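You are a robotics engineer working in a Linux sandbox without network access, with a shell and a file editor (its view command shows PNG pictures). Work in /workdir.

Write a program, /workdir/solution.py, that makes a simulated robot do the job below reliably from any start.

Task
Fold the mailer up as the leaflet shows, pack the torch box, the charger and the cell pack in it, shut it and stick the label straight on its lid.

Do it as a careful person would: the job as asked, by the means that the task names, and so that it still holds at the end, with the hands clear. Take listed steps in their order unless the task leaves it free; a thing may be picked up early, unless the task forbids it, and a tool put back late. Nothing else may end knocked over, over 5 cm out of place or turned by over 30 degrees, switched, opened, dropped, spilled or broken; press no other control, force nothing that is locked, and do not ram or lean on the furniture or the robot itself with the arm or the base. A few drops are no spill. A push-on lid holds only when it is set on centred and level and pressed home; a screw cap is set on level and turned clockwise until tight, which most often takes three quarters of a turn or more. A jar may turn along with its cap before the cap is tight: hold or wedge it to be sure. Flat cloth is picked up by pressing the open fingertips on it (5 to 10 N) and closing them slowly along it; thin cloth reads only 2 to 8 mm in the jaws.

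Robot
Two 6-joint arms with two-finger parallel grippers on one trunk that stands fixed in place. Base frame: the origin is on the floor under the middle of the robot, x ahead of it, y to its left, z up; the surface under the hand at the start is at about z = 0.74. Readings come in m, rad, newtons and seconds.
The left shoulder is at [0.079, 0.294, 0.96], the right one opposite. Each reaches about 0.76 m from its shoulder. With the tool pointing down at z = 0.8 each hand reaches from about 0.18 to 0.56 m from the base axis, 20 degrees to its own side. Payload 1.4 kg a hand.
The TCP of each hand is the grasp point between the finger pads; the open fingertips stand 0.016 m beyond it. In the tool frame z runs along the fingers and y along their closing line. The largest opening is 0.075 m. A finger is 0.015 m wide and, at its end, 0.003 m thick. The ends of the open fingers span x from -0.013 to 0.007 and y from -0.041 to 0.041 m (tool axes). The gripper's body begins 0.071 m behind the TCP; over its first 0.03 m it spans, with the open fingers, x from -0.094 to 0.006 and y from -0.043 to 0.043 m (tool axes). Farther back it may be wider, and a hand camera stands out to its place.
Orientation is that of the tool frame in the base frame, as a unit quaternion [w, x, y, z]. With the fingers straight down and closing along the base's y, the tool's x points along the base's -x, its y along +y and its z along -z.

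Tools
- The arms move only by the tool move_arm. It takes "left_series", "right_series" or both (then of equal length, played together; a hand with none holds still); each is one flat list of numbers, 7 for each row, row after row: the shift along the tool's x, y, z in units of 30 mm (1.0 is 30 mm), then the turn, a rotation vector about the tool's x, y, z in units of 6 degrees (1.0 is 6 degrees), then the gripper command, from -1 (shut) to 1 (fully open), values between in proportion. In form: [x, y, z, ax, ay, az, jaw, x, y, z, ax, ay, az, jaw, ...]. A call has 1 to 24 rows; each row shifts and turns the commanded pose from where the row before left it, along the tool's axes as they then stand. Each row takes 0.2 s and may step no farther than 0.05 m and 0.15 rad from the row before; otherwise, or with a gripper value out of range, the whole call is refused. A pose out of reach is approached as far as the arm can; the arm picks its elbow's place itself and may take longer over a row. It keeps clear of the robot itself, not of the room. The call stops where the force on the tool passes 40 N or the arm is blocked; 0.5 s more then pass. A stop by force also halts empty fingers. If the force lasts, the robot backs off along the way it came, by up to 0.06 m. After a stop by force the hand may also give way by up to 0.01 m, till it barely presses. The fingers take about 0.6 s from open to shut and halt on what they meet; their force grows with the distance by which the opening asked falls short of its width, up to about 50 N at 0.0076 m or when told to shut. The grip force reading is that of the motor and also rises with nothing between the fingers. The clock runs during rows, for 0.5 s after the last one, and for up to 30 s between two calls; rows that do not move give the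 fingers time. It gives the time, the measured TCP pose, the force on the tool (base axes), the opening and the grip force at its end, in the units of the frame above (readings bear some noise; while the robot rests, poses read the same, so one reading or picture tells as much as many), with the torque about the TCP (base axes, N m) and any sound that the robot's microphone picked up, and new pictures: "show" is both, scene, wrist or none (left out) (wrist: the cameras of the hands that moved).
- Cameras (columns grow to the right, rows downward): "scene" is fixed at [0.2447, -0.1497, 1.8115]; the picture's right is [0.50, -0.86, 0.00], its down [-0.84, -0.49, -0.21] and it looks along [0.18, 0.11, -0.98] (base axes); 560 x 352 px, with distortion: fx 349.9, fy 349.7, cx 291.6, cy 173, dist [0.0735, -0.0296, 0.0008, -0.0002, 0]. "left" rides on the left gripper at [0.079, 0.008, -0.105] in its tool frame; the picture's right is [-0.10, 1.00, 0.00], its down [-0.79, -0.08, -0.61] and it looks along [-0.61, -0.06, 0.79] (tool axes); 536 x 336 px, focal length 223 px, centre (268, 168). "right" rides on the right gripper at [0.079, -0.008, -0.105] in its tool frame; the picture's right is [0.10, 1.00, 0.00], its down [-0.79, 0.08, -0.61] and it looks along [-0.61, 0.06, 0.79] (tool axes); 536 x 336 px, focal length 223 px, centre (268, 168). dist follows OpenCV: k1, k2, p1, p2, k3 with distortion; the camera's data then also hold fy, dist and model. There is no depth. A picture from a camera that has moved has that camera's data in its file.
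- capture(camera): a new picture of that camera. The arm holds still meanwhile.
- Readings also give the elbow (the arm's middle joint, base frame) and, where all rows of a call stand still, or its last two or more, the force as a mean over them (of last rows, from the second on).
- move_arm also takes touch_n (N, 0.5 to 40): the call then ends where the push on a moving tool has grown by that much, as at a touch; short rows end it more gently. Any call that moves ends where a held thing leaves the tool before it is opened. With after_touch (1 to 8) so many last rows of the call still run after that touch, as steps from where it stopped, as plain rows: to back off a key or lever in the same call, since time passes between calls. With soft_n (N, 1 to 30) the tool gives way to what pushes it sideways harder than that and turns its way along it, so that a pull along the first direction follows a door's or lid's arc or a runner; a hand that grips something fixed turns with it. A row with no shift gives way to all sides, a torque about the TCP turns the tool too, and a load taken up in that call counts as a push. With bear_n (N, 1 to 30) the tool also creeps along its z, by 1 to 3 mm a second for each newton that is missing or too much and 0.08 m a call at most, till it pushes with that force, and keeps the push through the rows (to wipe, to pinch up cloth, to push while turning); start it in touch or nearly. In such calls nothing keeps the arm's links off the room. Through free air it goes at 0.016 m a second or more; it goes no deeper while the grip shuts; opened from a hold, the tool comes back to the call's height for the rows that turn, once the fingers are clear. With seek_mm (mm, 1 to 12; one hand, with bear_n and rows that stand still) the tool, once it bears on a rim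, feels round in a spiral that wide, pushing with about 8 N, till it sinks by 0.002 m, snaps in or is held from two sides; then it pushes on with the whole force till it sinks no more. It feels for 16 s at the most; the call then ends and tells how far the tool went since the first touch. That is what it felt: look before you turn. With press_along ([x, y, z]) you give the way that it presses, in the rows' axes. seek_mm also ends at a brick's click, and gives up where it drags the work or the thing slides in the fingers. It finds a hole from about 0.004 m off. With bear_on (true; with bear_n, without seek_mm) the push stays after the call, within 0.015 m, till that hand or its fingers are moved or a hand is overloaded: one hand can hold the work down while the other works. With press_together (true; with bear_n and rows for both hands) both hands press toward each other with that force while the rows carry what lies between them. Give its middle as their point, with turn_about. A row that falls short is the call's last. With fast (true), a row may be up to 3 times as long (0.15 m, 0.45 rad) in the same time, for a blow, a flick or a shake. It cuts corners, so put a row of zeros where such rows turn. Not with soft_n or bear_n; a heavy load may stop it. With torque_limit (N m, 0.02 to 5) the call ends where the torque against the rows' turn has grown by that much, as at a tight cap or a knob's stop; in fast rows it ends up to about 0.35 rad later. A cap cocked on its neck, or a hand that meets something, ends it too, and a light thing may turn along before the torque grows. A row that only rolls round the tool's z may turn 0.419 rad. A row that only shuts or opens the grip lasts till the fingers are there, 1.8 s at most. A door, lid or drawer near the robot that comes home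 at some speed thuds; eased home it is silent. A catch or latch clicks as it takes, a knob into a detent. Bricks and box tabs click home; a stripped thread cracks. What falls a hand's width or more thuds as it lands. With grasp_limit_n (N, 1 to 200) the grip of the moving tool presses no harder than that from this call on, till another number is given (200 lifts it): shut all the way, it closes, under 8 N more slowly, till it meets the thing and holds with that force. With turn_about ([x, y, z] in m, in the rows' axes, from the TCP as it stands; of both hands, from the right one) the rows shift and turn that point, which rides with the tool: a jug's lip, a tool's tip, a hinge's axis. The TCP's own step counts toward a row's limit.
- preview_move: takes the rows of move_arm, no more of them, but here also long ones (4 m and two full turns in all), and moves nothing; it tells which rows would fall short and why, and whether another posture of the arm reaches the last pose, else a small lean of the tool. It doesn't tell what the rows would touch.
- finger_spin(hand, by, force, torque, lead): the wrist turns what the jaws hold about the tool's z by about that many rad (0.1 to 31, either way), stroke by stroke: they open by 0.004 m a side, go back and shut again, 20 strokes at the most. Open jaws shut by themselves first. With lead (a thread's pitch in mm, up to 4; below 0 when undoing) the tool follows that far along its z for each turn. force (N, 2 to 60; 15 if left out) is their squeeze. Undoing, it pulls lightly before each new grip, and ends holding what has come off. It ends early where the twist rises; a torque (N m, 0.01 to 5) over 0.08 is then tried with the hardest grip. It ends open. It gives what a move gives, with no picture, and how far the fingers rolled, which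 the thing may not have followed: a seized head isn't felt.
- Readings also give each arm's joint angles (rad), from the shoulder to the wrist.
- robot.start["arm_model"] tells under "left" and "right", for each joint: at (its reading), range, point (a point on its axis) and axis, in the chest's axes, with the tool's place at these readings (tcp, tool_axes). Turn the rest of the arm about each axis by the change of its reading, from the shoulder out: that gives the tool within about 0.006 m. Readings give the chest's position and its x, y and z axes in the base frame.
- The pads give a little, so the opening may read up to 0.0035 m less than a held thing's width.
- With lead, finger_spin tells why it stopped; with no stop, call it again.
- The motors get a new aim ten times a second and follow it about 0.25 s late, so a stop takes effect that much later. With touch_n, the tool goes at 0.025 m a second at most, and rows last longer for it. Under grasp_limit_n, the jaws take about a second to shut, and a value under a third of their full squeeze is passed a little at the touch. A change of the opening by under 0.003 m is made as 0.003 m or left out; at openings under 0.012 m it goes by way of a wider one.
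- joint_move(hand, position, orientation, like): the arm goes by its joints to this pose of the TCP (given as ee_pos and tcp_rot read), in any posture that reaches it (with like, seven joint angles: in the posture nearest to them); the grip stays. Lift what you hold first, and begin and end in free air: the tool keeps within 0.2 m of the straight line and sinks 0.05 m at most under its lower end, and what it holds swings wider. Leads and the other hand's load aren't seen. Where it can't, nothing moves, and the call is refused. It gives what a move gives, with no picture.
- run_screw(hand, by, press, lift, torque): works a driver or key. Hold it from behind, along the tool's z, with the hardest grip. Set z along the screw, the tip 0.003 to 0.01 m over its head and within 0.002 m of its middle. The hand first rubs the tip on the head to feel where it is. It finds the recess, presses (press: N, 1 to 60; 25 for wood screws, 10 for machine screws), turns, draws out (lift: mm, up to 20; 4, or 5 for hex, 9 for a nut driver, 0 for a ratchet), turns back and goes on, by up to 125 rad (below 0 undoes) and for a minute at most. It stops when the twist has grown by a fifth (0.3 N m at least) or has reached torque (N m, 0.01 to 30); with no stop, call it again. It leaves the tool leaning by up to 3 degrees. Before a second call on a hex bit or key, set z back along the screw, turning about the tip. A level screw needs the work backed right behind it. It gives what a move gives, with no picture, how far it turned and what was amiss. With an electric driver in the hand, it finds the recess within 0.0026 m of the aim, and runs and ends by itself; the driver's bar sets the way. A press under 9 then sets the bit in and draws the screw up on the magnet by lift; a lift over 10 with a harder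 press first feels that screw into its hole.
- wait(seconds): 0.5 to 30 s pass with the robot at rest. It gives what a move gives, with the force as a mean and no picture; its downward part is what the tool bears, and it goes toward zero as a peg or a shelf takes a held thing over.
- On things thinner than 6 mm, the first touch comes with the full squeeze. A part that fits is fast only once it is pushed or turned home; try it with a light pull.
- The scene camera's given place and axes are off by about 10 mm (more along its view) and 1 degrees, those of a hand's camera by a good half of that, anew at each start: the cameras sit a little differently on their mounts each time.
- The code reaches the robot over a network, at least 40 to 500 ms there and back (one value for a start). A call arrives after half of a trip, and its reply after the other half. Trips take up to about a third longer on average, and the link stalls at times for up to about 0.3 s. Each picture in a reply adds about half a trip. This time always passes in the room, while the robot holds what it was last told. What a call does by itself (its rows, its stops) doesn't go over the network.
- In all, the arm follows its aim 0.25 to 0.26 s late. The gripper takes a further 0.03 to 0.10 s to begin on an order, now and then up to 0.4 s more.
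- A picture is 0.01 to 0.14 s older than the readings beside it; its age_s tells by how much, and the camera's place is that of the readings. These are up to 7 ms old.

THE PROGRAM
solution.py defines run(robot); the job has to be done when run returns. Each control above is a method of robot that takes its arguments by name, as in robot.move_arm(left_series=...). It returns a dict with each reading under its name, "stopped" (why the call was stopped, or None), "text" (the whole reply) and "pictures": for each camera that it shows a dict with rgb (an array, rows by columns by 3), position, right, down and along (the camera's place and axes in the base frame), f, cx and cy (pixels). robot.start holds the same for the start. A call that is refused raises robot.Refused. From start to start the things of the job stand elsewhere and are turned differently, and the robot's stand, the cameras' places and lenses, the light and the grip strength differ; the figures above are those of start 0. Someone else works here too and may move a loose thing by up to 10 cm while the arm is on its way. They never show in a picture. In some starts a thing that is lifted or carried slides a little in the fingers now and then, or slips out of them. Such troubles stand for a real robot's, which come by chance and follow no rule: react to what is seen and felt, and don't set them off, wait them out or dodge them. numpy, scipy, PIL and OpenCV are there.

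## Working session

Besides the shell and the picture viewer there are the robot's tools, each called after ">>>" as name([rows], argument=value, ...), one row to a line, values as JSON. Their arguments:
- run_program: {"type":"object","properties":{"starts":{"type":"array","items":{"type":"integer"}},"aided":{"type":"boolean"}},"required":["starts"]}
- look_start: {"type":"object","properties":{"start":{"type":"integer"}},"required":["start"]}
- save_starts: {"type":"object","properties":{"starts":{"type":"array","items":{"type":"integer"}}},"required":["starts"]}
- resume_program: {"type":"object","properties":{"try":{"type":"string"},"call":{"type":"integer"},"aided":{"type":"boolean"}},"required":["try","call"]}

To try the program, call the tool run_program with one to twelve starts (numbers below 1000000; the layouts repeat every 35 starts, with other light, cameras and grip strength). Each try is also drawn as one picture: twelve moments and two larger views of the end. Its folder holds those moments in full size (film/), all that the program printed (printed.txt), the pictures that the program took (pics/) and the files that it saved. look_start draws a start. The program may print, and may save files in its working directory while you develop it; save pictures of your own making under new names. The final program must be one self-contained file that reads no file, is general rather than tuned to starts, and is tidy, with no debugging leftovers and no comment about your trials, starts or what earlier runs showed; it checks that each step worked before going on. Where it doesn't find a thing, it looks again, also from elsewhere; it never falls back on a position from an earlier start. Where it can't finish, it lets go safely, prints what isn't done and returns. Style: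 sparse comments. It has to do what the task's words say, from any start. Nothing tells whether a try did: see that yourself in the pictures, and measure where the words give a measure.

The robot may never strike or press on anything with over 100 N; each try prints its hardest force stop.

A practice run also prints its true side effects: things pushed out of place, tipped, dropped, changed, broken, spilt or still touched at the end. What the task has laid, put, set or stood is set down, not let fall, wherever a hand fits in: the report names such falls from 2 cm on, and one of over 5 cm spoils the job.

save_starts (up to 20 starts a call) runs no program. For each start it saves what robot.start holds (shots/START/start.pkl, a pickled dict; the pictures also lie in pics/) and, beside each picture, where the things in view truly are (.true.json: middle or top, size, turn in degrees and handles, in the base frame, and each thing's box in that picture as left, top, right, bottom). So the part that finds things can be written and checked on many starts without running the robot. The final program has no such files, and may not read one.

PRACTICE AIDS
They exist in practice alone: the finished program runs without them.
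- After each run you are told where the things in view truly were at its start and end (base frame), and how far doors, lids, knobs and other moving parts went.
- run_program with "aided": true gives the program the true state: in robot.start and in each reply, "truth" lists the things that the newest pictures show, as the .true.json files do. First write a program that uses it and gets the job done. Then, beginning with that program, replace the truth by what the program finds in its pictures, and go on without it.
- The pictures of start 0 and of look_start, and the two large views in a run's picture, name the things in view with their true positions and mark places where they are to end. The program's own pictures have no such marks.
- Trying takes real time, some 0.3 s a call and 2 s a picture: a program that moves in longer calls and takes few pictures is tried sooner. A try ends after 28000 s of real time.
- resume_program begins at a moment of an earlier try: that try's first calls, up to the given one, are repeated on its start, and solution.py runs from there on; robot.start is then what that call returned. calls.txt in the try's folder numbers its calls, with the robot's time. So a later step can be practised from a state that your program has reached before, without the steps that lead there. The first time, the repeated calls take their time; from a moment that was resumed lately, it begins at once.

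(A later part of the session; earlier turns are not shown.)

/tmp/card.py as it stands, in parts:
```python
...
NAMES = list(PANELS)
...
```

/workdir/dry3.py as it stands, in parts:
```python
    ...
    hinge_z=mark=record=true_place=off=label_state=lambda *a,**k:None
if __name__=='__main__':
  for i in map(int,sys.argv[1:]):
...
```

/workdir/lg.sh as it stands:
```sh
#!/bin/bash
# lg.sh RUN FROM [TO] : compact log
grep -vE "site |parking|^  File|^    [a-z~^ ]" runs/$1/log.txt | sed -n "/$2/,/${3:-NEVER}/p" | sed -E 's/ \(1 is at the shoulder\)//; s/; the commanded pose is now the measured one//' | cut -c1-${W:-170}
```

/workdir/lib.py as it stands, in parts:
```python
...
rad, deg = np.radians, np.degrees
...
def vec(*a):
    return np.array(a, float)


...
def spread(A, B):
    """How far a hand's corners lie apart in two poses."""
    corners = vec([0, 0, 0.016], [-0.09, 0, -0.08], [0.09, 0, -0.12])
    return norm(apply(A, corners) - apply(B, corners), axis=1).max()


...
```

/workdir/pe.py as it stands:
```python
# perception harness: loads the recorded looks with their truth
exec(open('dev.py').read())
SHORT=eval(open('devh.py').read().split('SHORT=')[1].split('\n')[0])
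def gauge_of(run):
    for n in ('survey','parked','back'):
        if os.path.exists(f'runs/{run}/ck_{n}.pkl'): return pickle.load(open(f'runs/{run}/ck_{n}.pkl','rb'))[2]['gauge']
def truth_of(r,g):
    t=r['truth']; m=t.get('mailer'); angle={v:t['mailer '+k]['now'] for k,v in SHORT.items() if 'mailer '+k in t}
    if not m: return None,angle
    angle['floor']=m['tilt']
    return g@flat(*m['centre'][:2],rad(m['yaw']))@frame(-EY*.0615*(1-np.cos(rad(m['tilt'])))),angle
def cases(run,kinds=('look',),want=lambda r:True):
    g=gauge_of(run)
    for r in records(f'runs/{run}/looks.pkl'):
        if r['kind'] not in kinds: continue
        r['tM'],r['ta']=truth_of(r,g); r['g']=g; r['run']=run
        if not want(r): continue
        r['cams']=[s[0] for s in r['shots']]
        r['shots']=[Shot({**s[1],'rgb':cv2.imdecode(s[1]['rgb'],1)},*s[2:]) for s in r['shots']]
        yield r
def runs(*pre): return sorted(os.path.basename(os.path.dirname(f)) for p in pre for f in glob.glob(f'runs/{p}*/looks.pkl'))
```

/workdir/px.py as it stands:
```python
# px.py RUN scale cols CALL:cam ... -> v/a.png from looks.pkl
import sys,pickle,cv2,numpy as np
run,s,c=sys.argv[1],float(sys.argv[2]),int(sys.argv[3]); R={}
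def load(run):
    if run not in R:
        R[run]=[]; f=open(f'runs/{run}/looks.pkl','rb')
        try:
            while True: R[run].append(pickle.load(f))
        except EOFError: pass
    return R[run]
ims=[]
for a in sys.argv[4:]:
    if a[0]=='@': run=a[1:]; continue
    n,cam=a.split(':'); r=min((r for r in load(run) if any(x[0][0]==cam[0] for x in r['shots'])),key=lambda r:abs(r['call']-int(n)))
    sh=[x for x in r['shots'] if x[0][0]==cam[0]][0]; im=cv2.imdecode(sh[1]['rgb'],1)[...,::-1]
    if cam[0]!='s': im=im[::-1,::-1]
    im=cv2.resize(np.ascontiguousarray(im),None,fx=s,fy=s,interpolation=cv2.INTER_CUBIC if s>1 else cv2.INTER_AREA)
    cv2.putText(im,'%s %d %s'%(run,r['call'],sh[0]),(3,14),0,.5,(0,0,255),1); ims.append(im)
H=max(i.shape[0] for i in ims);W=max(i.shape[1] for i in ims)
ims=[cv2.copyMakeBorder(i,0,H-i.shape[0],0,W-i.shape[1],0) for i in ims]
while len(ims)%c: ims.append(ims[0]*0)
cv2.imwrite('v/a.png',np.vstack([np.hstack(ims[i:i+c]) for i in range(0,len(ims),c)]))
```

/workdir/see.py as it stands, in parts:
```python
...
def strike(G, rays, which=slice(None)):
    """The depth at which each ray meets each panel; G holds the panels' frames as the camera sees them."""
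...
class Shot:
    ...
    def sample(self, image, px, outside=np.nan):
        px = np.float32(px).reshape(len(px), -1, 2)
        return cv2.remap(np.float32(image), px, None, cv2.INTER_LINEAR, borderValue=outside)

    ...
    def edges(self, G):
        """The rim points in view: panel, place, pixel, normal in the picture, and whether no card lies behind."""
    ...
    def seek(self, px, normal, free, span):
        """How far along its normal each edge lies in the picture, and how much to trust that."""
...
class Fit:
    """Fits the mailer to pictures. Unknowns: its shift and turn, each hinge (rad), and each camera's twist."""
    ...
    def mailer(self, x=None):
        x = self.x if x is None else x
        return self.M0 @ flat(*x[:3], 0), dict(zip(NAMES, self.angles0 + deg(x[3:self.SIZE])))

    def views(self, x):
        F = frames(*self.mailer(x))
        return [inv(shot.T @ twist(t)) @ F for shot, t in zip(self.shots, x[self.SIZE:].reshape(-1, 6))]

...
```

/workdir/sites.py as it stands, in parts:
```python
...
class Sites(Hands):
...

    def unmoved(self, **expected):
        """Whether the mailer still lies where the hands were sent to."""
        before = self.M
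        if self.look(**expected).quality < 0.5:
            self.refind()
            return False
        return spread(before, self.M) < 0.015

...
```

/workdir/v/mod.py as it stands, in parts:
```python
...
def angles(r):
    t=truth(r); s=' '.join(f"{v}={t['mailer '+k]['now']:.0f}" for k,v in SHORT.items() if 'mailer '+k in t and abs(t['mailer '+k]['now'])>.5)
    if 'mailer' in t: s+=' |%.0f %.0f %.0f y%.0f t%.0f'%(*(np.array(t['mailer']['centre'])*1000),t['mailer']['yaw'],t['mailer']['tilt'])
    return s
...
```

```bash
cd /workdir; for d in runs/105_start*; do echo -n "${d#runs/105_start}: "; grep -B1 OVERRIDE $d/log.txt | grep -v '^--' | paste - - | sed -E 's/ +look //; s/\s+OVERRIDE.*//; s/\/[0-9]+ dM//' | cut -c1-64 | head -${N:-9} | tr '\n' '|'; echo; done
```

```text
10: #235 q0.81 0 0 -0.3 Lo+4 eRF+14|#436 q0.80 -1 -2 -0.2 tuck+38|#449 q0.80 0 -1 -0.2 F-4 tuck+37|#461 q0.79 1 -1 0.2 F-5 tuck+36|#473 q0.76 1 -1 -0.1 F-6 tuck+35|#485 q0.78 1 -1 -0.2 F-7 tuck+37|#497 q0.77 0 -1 -0.1 F-8 tuck+36|#510 q0.79 1 -1 -0.2 F-9 tuck+38|#522 q0.78 1 -1 -0.2 F-9 tuck+36|
11: #81 q0.06 -40 34 -23.2|#98 q0.12 5 17 -11.5|#102 q0.07 20 35 -22.4|#108 q0.08 23 43 -32.2|#511 q0.62 0 1 0.4 tuck+61 wL-6|#524 q0.73 1 0 -0.1 tuck+38 wL-6|#536 q0.72 2 0 -0.3 tuck+39 wL-6|#548 q0.71 2 0 -0.3 tuck+39 wL-6|#560 q0.69 2 -0 -0.4 tuck+38 wL-6|
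12: #56 q0.06 17 -26 21.8|#161 q0.75 1 -2 0.1 eLB+40|#455 q0.61 1 -4 1.2 Li-5 Lt+4 tuck+59|#468 q0.67 3 -0 -0.5 Li-4 Lt+4 tuck+48|#480 q0.68 3 0 0.4 Li-4 Lt+5 tuck+46|#492 q0.67 3 -1 0.4 Li-5 Lt+4 tuck+48|#504 q0.65 4 -0 0.3 Li-5 Lt+4 tuck+46|#508 q0.72 4 -6 0.8 Li-5 Lt+4 lid-5|#516 q0.64 3 -0 0.5 Li-5 Lt+4 tuck+52|
17: #85 q0.03 -27 -51 27.9|#241 q0.55 1 0 0.0|#305 q0.52 1 2 -0.1 Lo+7|#472 q0.86 -1 0 -0.4 tuck+57 wR-5|#489 q0.85 0 0 -0.1 tuck+36 wR-4|#501 q0.82 2 0 -0.2 tuck+37 wR-4|#513 q0.82 2 1 -0.3 tuck+36|#526 q0.85 0 0 -0.4 tuck+37|#538 q0.82 0 -0 -0.5 tuck+38|
2: #74 q0.08 -22 26 12.9|#79 q0.04 -32 43 27.9|#268 q0.52 -0 2 -0.3 Li+27 Lt+42 Lo+39 eRB+7|#279 q0.65 -1 2 0.4 Li-64 Lt-32 eRB+7|#312 q0.86 0 1 0.6 Li-4 eRF+13 eRB+6|#336 q0.57 -2 0 0.3 Li-5|#505 q0.71 -2 -0 0.1 Li-7 Lt+5 tuck+61 wR-4|#518 q0.76 -1 1 0.0 Li-7 Lt+5 lid-5 tuck+46|#531 q0.78 -1 0 0.1 Li-7 Lt+6 lid-5 tuck+46|
21: #216 q0.55 1 2 -0.4|#270 q0.72 0 3 -0.5 Li+30 Lt+42 Lo+39|#281 q0.73 -1 3 -0.2 Li-59 Lt-30|#323 q0.73 0 2 -0.6 Li+29 Lt+41 Lo+38|#334 q0.74 -1 3 -0.9 Li-59 Lt-29 eRF-5|#376 q0.72 -1 3 -0.9 Li+30 Lt+40 Lo+37|#387 q0.69 0 5 -1.0 Li-62 Lt-34 B+5 eRF-5|#643 q0.70 -0 -2 -0.2 Li-5 Lt+4 Rt-5 Ro-5 tuck+51|#656 q0.72 1 0 -1.1 Li-5 Lt+4 Rt-5 Ro-5 tuck+50|
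30: #219 q0.75 1 -1 -0.3 eLF+20|#236 q0.81 1 0 -0.2 F-4 B+6 lid-5 eLF+36|#242 q0.69 1 -0 -0.8 Lo+10 F-10 B+7 lid-5|#250 q0.59 1 -1 -0.7 Lt-5 Lo+6 eLF+11 eRB+88|#272 q0.68 1 -1 -0.7 eLF+12 eRF+87 eRB-10|#279 q0.71 -0 -2 -0.6 eRF+87 eRB-10|#285 q0.71 1 -1 -0.5 eLF+7 eRF+87|
31: #213 q0.29 -1 3 -0.0 F-6 eRB+89 wR-32|#220 q0.30 -0 2 -0.5 eRB+61 wR-20|#228 q0.32 2 2 0.1 F-4 eRB+61|
4: #113 q0.06 43 -82 30.4|#183 q0.08 0 39 26.9|#187 q0.05 -17 47 36.8|#321 q0.34 2 -2 0.7 eRB+88 wR-54|#328 q0.54 4 -1 -0.1 eRB-6 wR-6|#335 q0.55 2 -1 0.4 eRB-6 wR-6|#342 q0.61 1 -1 0.7 B+23 lid-32 eRB-6|#352 q0.44 1 -0 0.5 B+12 eRB-6 wR+28|#366 q0.30 -0 3 2.0 B+10 eRB-6 floor-4|
6: #122 q0.03 42 -25 -11.4|#145 q0.09 -12 -40 -13.8|#151 q0.07 -9 -39 -26.6|#168 q0.06 -15 -35 -25.4|#185 q0.12 -11 -20 -16.9|#205 q0.07 -5 -17 -27.7|#209 q0.04 -32 -33 -44.8|#226 q0.31 -16 1 -3.9|#452 q0.58 0 0 -0.5 Lo+6|
7: #287 q0.59 1 -4 1.2 Lo+6|#451 q0.75 -1 -3 0.5 tuck+52|#464 q0.68 -0 -3 -0.2 lid-4 tuck+50|#476 q0.66 0 -2 -0.4 B+4 lid-7 tuck+52|#488 q0.67 0 -3 0.6 B+5 lid-7 tuck+54|#500 q0.68 1 -2 0.8 B+5 lid-8 tuck+52|#512 q0.66 -0 -3 0.7 B+6 lid-9 tuck+51|#525 q0.69 -0 -3 0.7 B+6 lid-9 tuck+52|#529 q0.78 0 -4 0.7 B+7 lid-11 tuck+7|
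9: #255 q0.82 1 4 -1.0 eRF+12|
```

```bash
cd /workdir && grep -l SLIPPED runs/*/log.txt; for d in runs/10[345]_start*; do n=$(grep -c 'held thing' $d/log.txt); echo -n "${d#runs/}:$n "; done; echo; grep -h -A1 -E "^#[0-9]+ put" runs/10[45]_start*/log.txt | grep -E "put|at " | sed -E 's/\|.*//; s/ F .* w/ w/' | paste - - | cut -c1-70 | awk '{printf "%s; ", $0}' | sed -E 's/#[0-9]+ //g; s/\s+/ /g'; echo; W=200 ./lg.sh 105_start9 '== right' | grep -vE "look #" | cut -d'|' -f1 | head -30 | cut -c1-100
```

```text
runs/103_start4/log.txt
runs/104_start31/log.txt
runs/105_start31/log.txt
103_start1:2 103_start11:0 103_start12:0 103_start17:0 103_start21:0 103_start4:1 103_start7:1 103_start8:0 103_start9:1 104_start1:4 104_start10:1 104_start11:4 104_start12:0 104_start17:1 104_start2:0 104_start21:0 104_start31:1 104_start4:0 104_start7:5 104_start8:3 104_start9:0 105_start10:2 105_start11:0 105_start12:0 105_start17:0 105_start2:0 105_start21:0 105_start30:0 105_start31:1 105_start4:0 105_start6:1 105_start7:0 105_start9:0 
put l tip -35 -1 7 w39.4 at (-36 4 178) z16 ; put l tip -5 6 11 w31.0 at (-2 11 179) z14 ; put r tip 36 6 12 w35.9 at (37 4 180) z15 ; put l tip -34 6 9 w39.4 at (-35 5 -0) z16 ; put l tip -4 7 11 w31.1 at (-3 8 1) z14 ; put r tip 38 4 10 w35.6 at (39 5 1) z15 ; put l tip -35 5 9 w39.4 at (-35 3 179) z16 ; put l tip -6 7 7 w31.3 at (-3 9 -1) z14 ; put r tip 37 1 6 w35.7 at (40 2 179) z15 ; put l tip -35 4 11 w39.1 at (-39 4 -2) z16 ; put l tip -5 7 10 w31.0 at (-6 9 -1) z14 ; put r tip 35 3 6 w35.8 at (32 6 -1) z15 ; put l tip -36 4 11 w39.4 at (-38 5 -1) z16 ; put l tip -5 7 10 w31.0 at (-5 3 0) z14 ; put r tip 35 7 14 w35.7 at (36 4 180) z15 ; put l tip -35 7 8 w39.3 at (-34 1 0) z16 ; put l tip -7 7 10 w31.1 at (-5 7 -1) z14 ; put r tip 35 9 10 w35.7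 at (35 7 1) z15 ; put l tip -34 7 10 w39.4 at (-35 9 0) z16 ; put l tip -6 4 8 w31.1 at (-5 8 0) z14 ; put r tip 32 8 10 w35.9 at (32 8 0) z15 ; put l tip -34 6 9 w39.4 at (-34 8 179) z16 ; put l tip -7 9 10 w31.2 at (-3 9 -179) z14 ; put r tip 36 4 8 w35.9 at (36 3 -0) z15 ; put l tip -33 9 8 w39.4 at (-33 8 180) z16 ; put l tip -3 9 10 w31.3 at (0 10 0) z14 ; put r tip 30 8 14 w35.7 at (32 8 180) z15 ; put l tip -33 5 9 w39.0 at (-34 3 0) z16 ; put l tip -5 4 7 w31.4 at (-4 5 0) z14 ; put r tip 33 4 9 w35.8 at (34 5 0) z15 ; put l tip -35 6 10 w38.8 at (-35 3 -179) z16 ; put l tip -6 5 10 w31.4 at (-4 7 -0) z14 ; put r tip 35 5 11 w35.8 at (35 8 -180) z15 ; put l tip -36 6 9 w38.9 at (-36 4 0) z16 ; put l tip -5 4 10 w31.4 at (-3 2 0) z14 ; put r tip 38 6 8 w35.6 at (38 4 180) z15 ; put l tip -34 6 9 w39.4 at (-38 5 -1) z16 ; put l tip -6 6 8 w31.2 at (-6 8 0) z14 ; put r tip 36 6 8 w35.5 at (36 7 0) z15 ; put l tip -35 8 9 w39.3 at (-32 1 -0) z16 ; 
== right #279 t=473 real=1595 cpu=41
#286 carried (428 65 -86) l tip -95 -7 27 F -0 -1 -0 w8.9 
#291 found torch box (484 502 116) off 2 7 -0 
#294 hover torch box (488 504 117) off 2 13 0 
#299 pick torch box [1.77 -0.00195 7.02] 0.0393 
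#308 put l tip -35 8 9 F -0 0 -0 w39.3 
#313 at (-32 1 -0) z16 
#317 found charger (279 518 168) off 5 2 -2 
#320 hover charger (277 526 168) off 3 10 -3 
#324 found charger (271 535 -2) off -5 18 7 
#327 hover charger (278 526 -11) off 3 10 -2 
#331 found charger (274 534 172) off -1 17 2 
#334 hover charger (277 526 -12) off 3 10 -2 
#338 found charger (271 537 -5) off -5 20 4 
#340 hover charger (278 526 -12) off 4 10 -2 
#344 found charger (272 537 -5) off -4 20 4 
#346 hover charger (279 526 -11) off 4 10 -2 
Traceback (most recent call last):
<run_path>.Stuck: could not pack the charger
```

```bash
cd /workdir && mkdir -p old/v10 && cp lib.py card.py see.py world.py eyes.py hands.py sites.py job.py job2.py devh.py old/v10/ && cat > mh.py <<'E'
# features of right and wrong hypotheses
exec(open('pe.py').read())
from multiprocessing import Pool
def feats(fit, grids):
    cover=even=0
    for G,(rays,vote,light) in zip(fit.views(fit.x),grids):
        depth=strike(G,rays); hit=np.isfinite(depth.min(0)); on=hit&(vote>.7)
        panel,l=depth[:,on].argmin(0),light[on]
        mean=np.bincount(panel,l,len(NAMES))/np.maximum(np.bincount(panel,None,len(NAMES)),1)
        cover+=vote[hit].sum(); even+=np.minimum((l-mean[panel])**2/.09,1).sum()
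    c=np.zeros(4)
    for shot,G in zip(fit.shots,fit.views(fit.x)):
        panel,X,px,normal,free=shot.edges(G)
        if not len(panel): continue
        off,trust=shot.seek(px,normal,free,3); ok=(trust>0)&(np.abs(off)<1.5)
        clear=(shot.sample(shot.hidden,px+4*normal)[:,0]<.1)
        c+=[(ok&free&clear).sum(),(~ok&free&clear).sum(),(ok&~free&clear).sum(),(~ok&~free&clear).sum()]
    return np.r_[cover,even,c]
def solve(r,angles,expected,shift):
    hinges=[rad(expected[n][1] if n in expected else 3*(abs(angles.get(n,0))>3)) for n in NAMES]
    eyes=[[.0005]*3+[.001]*3 if s.far else [.0015]*3+[.006]*3 for s in r['shots']]
    return Fit(r['shots'],r['M'],angles,np.r_[vec(1,1,7)*shift/1000,hinges,np.ravel(eyes)]).solve()
def one(run):
    out=[]; prev=None; rs=list(cases(run)); seen={}
    for i,r in enumerate(rs):
        if r['tM'] is None or spread(r['tM'],r['M'])>.03: prev=r; continue
        todo=[]
        if prev is not None:
            ch={k:prev['ta'].get(k,0) for k,(a,d) in r['expected'].items() if abs(prev['ta'].get(k,0)-a)>22 and k in r['ta']}
            if ch: todo.append(('post',r['expected'],ch))
        if i+1<len(rs):
            nx=rs[i+1]; ch={k:r['angle'].get(k,0) for k,(a,d) in nx['expected'].items() if abs(r['angle'].get(k,0)-a)>22 and k in r['ta']}
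            if ch: todo.append(('pre',{**r['expected'],**{k:nx['expected'][k] for k in ch}},ch))
        for kind,exp,ch in todo:
            key=(kind,*ch); seen[key]=seen.get(key,0)+1
            if seen[key]>2: continue
            base={**r['angle'],**{k:a for k,(a,d) in exp.items()}}
            fits=[solve(r,{**base,**{k:base[k]+s*(v-base[k]) for k,v in ch.items()}},exp,r['shift']) for s in (0,.5,1)]
            out.append(dict(run=run,call=r['call'],kind=kind,keys=list(ch),cams=r['cams'],f=np.array([feats(f,fits[0].grids) for f in fits]),q=[f.quality for f in fits],
                 err=np.array([max(abs(f.mailer()[1][k]-r['ta'][k]) for k in ch) for f in fits]),est=[[round(f.mailer()[1][k]) for k in ch] for f in fits],true=[round(r['ta'][k]) for k in ch]))
        prev=r
    return out
if __name__=='__main__':
    with Pool(2) as p: R=sum(p.map(one,runs('105','107','108'),1),[])
    pickle.dump(R,open('v/mh.pkl','wb')); print(len(R))
E
time python mh.py
```

```text
multiprocessing.pool.RemoteTraceback: 
"""
Traceback (most recent call last):
  File "/workdir/mh.py", line 24, in one
    out=[]; prev=None; rs=list(cases(run)); seen={}
                          ~~~~^^^^^^^^^^^^
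  File "<string>", line 16, in cases
  File "<string>", line 11, in truth_of
ValueError: matmul: Input operand 0 does not have enough dimensions (has 0, gufunc core with signature (n?,k),(k,m?)->(n?,m?) requires 1)
"""

The above exception was the direct cause of the following exception:

Traceback (most recent call last):
  File "/workdir/mh.py", line 44, in <module>
    with Pool(2) as p: R=sum(p.map(one,runs('105','107','108'),1),[])
                             ~~~~~^^^^^^^^^^^^^^^^^^^^^^^^^^^^^^^
ValueError: matmul: Input operand 0 does not have enough dimensions (has 0, gufunc core with signature (n?,k),(k,m?)->(n?,m?) requires 1)

real	5m26.854s
user	10m26.207s
sys	0m5.105s
```

```bash
cd /workdir && sed -i "s/runs('105','107','108')/runs('105')/; s/if seen\[key\]>2: continue/if seen[key]>1 and not (kind=='post' and max(abs(r['ta'][k]-exp[k][0]) for k in ch)>20 and seen[key]<4): continue/" mh.py && sed -i "s/    for n in ('survey','parked','back'):/    for n in ('survey','parked','back','tuck','shut','label'):/" pe.py && time python mh.py
```

```text
283
real	3m39.504s
user	6m49.710s
sys	0m4.107s
```

```bash
cd /workdir && cat > mh2.py <<'E'
import pickle,numpy as np
from scipy.optimize import minimize
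np.set_printoptions(precision=3,suppress=True,linewidth=170)
R=[r for r in pickle.load(open('v/mh.pkl','rb'))]
print('no good hypothesis:',[(r['run'][9:],r['call'],r['kind'],r['keys'],r['est'],r['true']) for r in R if r['err'].min()>12][:14], sum(r['err'].min()>12 for r in R))
G=[r for r in R if r['err'].min()<=12]
def loss(w):
    t=0
    for r in G:
        s=r['f']@w; s-=s.max(); p=np.exp(s); t-=np.log(p[r['err']<=15].sum()/p.sum()+1e-3)
    return t+20*(w@w)
w=minimize(loss,np.array([.01,-.01,.05,-.05,.05,-.05])).x; print(w,loss(w))
for w in (w,np.array([1,-.6,0,0,0,0.]),np.array([1,-.6,5,-5,5,-3.])):
    bad=[r for r in G if r['err'][np.argmax(r['f']@w)]>15]
    print(w,len(bad),len(G))
    if len(bad)<14:
      for r in bad: s=r['f']@w; print('  ',r['run'][9:],r['call'],r['kind'],r['keys'],r['est'],r['true'],s-s.max(),[c[0] for c in r['cams']])
E
python mh2.py
```

```text
no good hypothesis: [('2', 268, 'post', ['Lo', 'Lt', 'Li'], [[91, 82, 99], [74, 42, 49], [61, 5, 4]], [52, 41, 72]), ('21', 270, 'post', ['Lo', 'Lt', 'Li'], [[90, 82, 98], [72, 43, 52], [60, 7, 10]], [52, 40, 68]), ('21', 323, 'post', ['Lo', 'Lt', 'Li', 'eLB'], [[90, 82, 98, 90], [69, 62, 85, 45], [52, 39, 70, 0]], [52, 41, 69, 88]), ('21', 376, 'post', ['Lo', 'Lt', 'Li', 'eLB'], [[89, 82, 98, 90], [69, 62, 84, 45], [51, 40, 70, 0]], [52, 42, 69, 89]), ('30', 195, 'pre', ['F', 'floor'], [[90, 2], [45, 31], [0, 56]], [0, 36]), ('30', 219, 'post', ['eLF'], [[86], [44], [13]], [66]), ('31', 220, 'post', ['eRB'], [[88], [44], [0]], [27])] 7
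[ 0.03  -0.004  0.106 -0.04   0.083 -0.17 ] 32.11219108009093
[ 0.03  -0.004  0.106 -0.04   0.083 -0.17 ] 13 276
   11 249 post ['eRF'] [[86], [45], [1]] [90] [-0.007  0.    -3.475] ['s', 'r']
   12 468 post ['tuck'] [[116], [84], [58]] [68] [-10.896   0.     -0.459] ['s', 'l', 'r']
   2 198 post ['eRF'] [[90], [44], [0]] [90] [-0.025  0.    -1.274] ['s', 'r']
   2 518 post ['tuck'] [[115], [85], [58]] [69] [-5.646  0.    -2.501] ['s', 'l', 'r']
   30 272 post ['eRF'] [[88], [40], [-1]] [1] [-2.208  0.    -0.843] ['s', 'r']
   30 285 post ['eRF'] [[88], [41], [-3]] [1] [-2.548  0.    -0.431] ['s', 'r']
   31 213 post ['eRB'] [[89], [44], [0]] [0] [ 0.    -0.098 -2.238] ['s', 'r']
   31 228 post ['eRB'] [[88], [57], [27]] [27] [-0.033  0.    -1.18 ] ['s', 'r']
   4 295 pre ['eLF'] [[90], [43], [0]] [0] [-0.6   0.   -0.09] ['s', 'l']
   4 328 pre ['eRF'] [[90], [43], [0]] [1] [-1.775  0.    -0.77 ] ['s', 'r']
   6 632 post ['tuck'] [[113], [85], [57]] [60] [ 0.    -0.346 -1.04 ] ['s', 'l', 'r']
   7 464 post ['tuck'] [[112], [84], [60]] [62] [-7.841  0.    -0.891] ['s', 'l', 'r']
   9 211 pre ['Lo'] [[62], [23], [1]] [0] [-24.842   0.     -4.245] ['s', 'l', 'r']
[ 1.  -0.6  0.   0.   0.   0. ] 25 276
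[ 1.  -0.6  5.  -5.   5.  -3. ] 16 276
```

```bash
cd /workdir && for r in 105_start6 105_start11; do W=200 ./lg.sh $r '== parked' '== back' | grep -E "stroke|lag|slid|!|ROUTE" | sed -E 's/\| (=|[A-Za-z=0-9 -]*) \(/| (/' | cut -c1-110 | head -${N:-26}; done
```

```text
#109 stroke 1 0.025 (505 18 47) | (436 -74 82)
#122 lag (470 -11 58) [50.6 -46.6 5.44] [37.6 3.51 4.04] | (460 -5 59)
#126 slid (505 18 47) | (460 -5 59)
#126 stroke 1 0.025 (460 4 21) | (460 -5 59)
#139 lag (453 22 34) [10.2 -55.3 5.51] [-5.06 6.19 0.834] | (442 29 35)
   ! #140 left hand : row 6 (row 6: the arm can't take that pose from this posture; short by 0.006 m and 0.0 r
   ! #141 left hand : row 1 (row 1: the arm can't take that pose from this posture; short by 0.007 m and 0.0 r
   ! #142 left hand : row 1 (row 1: the arm can't take that pose from this posture; short by 0.007 m and 0.0 r
#145 lag (448 27 30) [9.3 -97.6 5.91] [-9.08 9.52 0.711] | (437 33 31)
   ! #146 left hand : row 1 (row 1: the arm can't take that pose from this posture; short by 0.005 m and 0.0 r
   ! #147 left hand : row 1 (row 1: the arm can't take that pose from this posture; short by 0.005 m and 0.0 r
   ! #148 left hand : row 1 (row 1: the arm can't take that pose from this posture; short by 0.006 m and 0.0 r
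#151 lag (450 27 29) [3.83 -92.9 5.26] [-11.5 9.18 0.533] | (439 33 30)
#155 slid (460 4 21) | (439 33 31)
#155 stroke 1 0.0241 (429 1 -10) | (439 33 31)
#168 lag (436 36 14) [2.14 -104 6.31] [-23 37.1 3.51] | (425 42 15)
#172 slid (429 1 -10) | (425 42 15)
#172 stroke 1 0.0241 (419 4 -21) | (425 42 15)
#185 lag (420 28 3) [6.52 14.3 -0.865] [-35.8 -73.6 3.38] | (409 33 4)
#189 slid (419 4 -21) | (409 33 4)
#189 stroke 1 0.0241 (412 7 -28) | (409 33 4)
#201 lag (399 14 -13) [2.19 8.11 -4.49] [0.0996 -35.1 2.65] | (387 19 -12)
#205 lag (397 14 -13) [5.05 14.3 -2.67] [-19.1 -72.3 2.62] | (386 19 -12)
#209 lag (431 5 -16) [1.14 35.5 0.554] [-70.4 -100 2.27] | (420 11 -15)
#213 slid (412 7 -28) | (433 6 -16)
#213 stroke 1 0.025 (383 24 -54) | (433 6 -16)
#68 stroke 1 0.0247 (392 85 -49) | (429 41 -9)
#81 lag (371 40 -27) [-5.37 0.912 -0.696] [-23.7 9.09 4.74] | (375 49 -26)
#85 slid (392 85 -49) | (383 55 -30)
#85 stroke 1 0.025 (390 75 -59) | (383 55 -30)
#98 lag (371 68 -45) [69.1 33.3 3.49] [-4.36 -10 1.24] | (374 77 -44)
#102 lag (371 77 -50) [128 46.6 3.89] [-4.64 -16.8 1.2] | (374 86 -49)
   ! #103 left hand : row 3 (row 3: the arm is stretched; short by 0.004 m and 0.0 rad)
   ! #104 left hand : row 1 (row 1: the arm is stretched; short by 0.006 m and 0.0 rad)
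   ! #105 left hand : row 1 (row 1: the arm is stretched; short by 0.006 m and 0.0 rad)
#108 lag (370 78 -51) [146 48.6 3.87] [-3.19 -18 1.19] | (373 87 -50)
   ! #109 left hand : row 6 (row 6: the arm can't take that pose from this posture; short by 0.01 m and 0.0 ra
#112 slid (390 75 -59) | (373 87 -50)
#112 stroke 1 0.0214 (372 70 -88) | (373 87 -50)
#126 lag (371 79 -76) [21.3 26.3 3.71] [-0.468 -18 0.964] | (374 89 -75)
#130 lag (370 79 -86) [34.2 36.3 3.19] [-0.0936 -20.7 1.07] | (373 89 -85)
#134 lag (372 77 -88) [43.5 39.5 3.61] [0.187 -21.9 0.911] | (375 87 -87)
#138 slid (372 70 -88) | (375 87 -87)
```

```bash
cd /workdir && python px.py 104_start1 0.8 3 558:s 558:l 558:r 585:s 585:l 546:r
```

```text
(no output)
```

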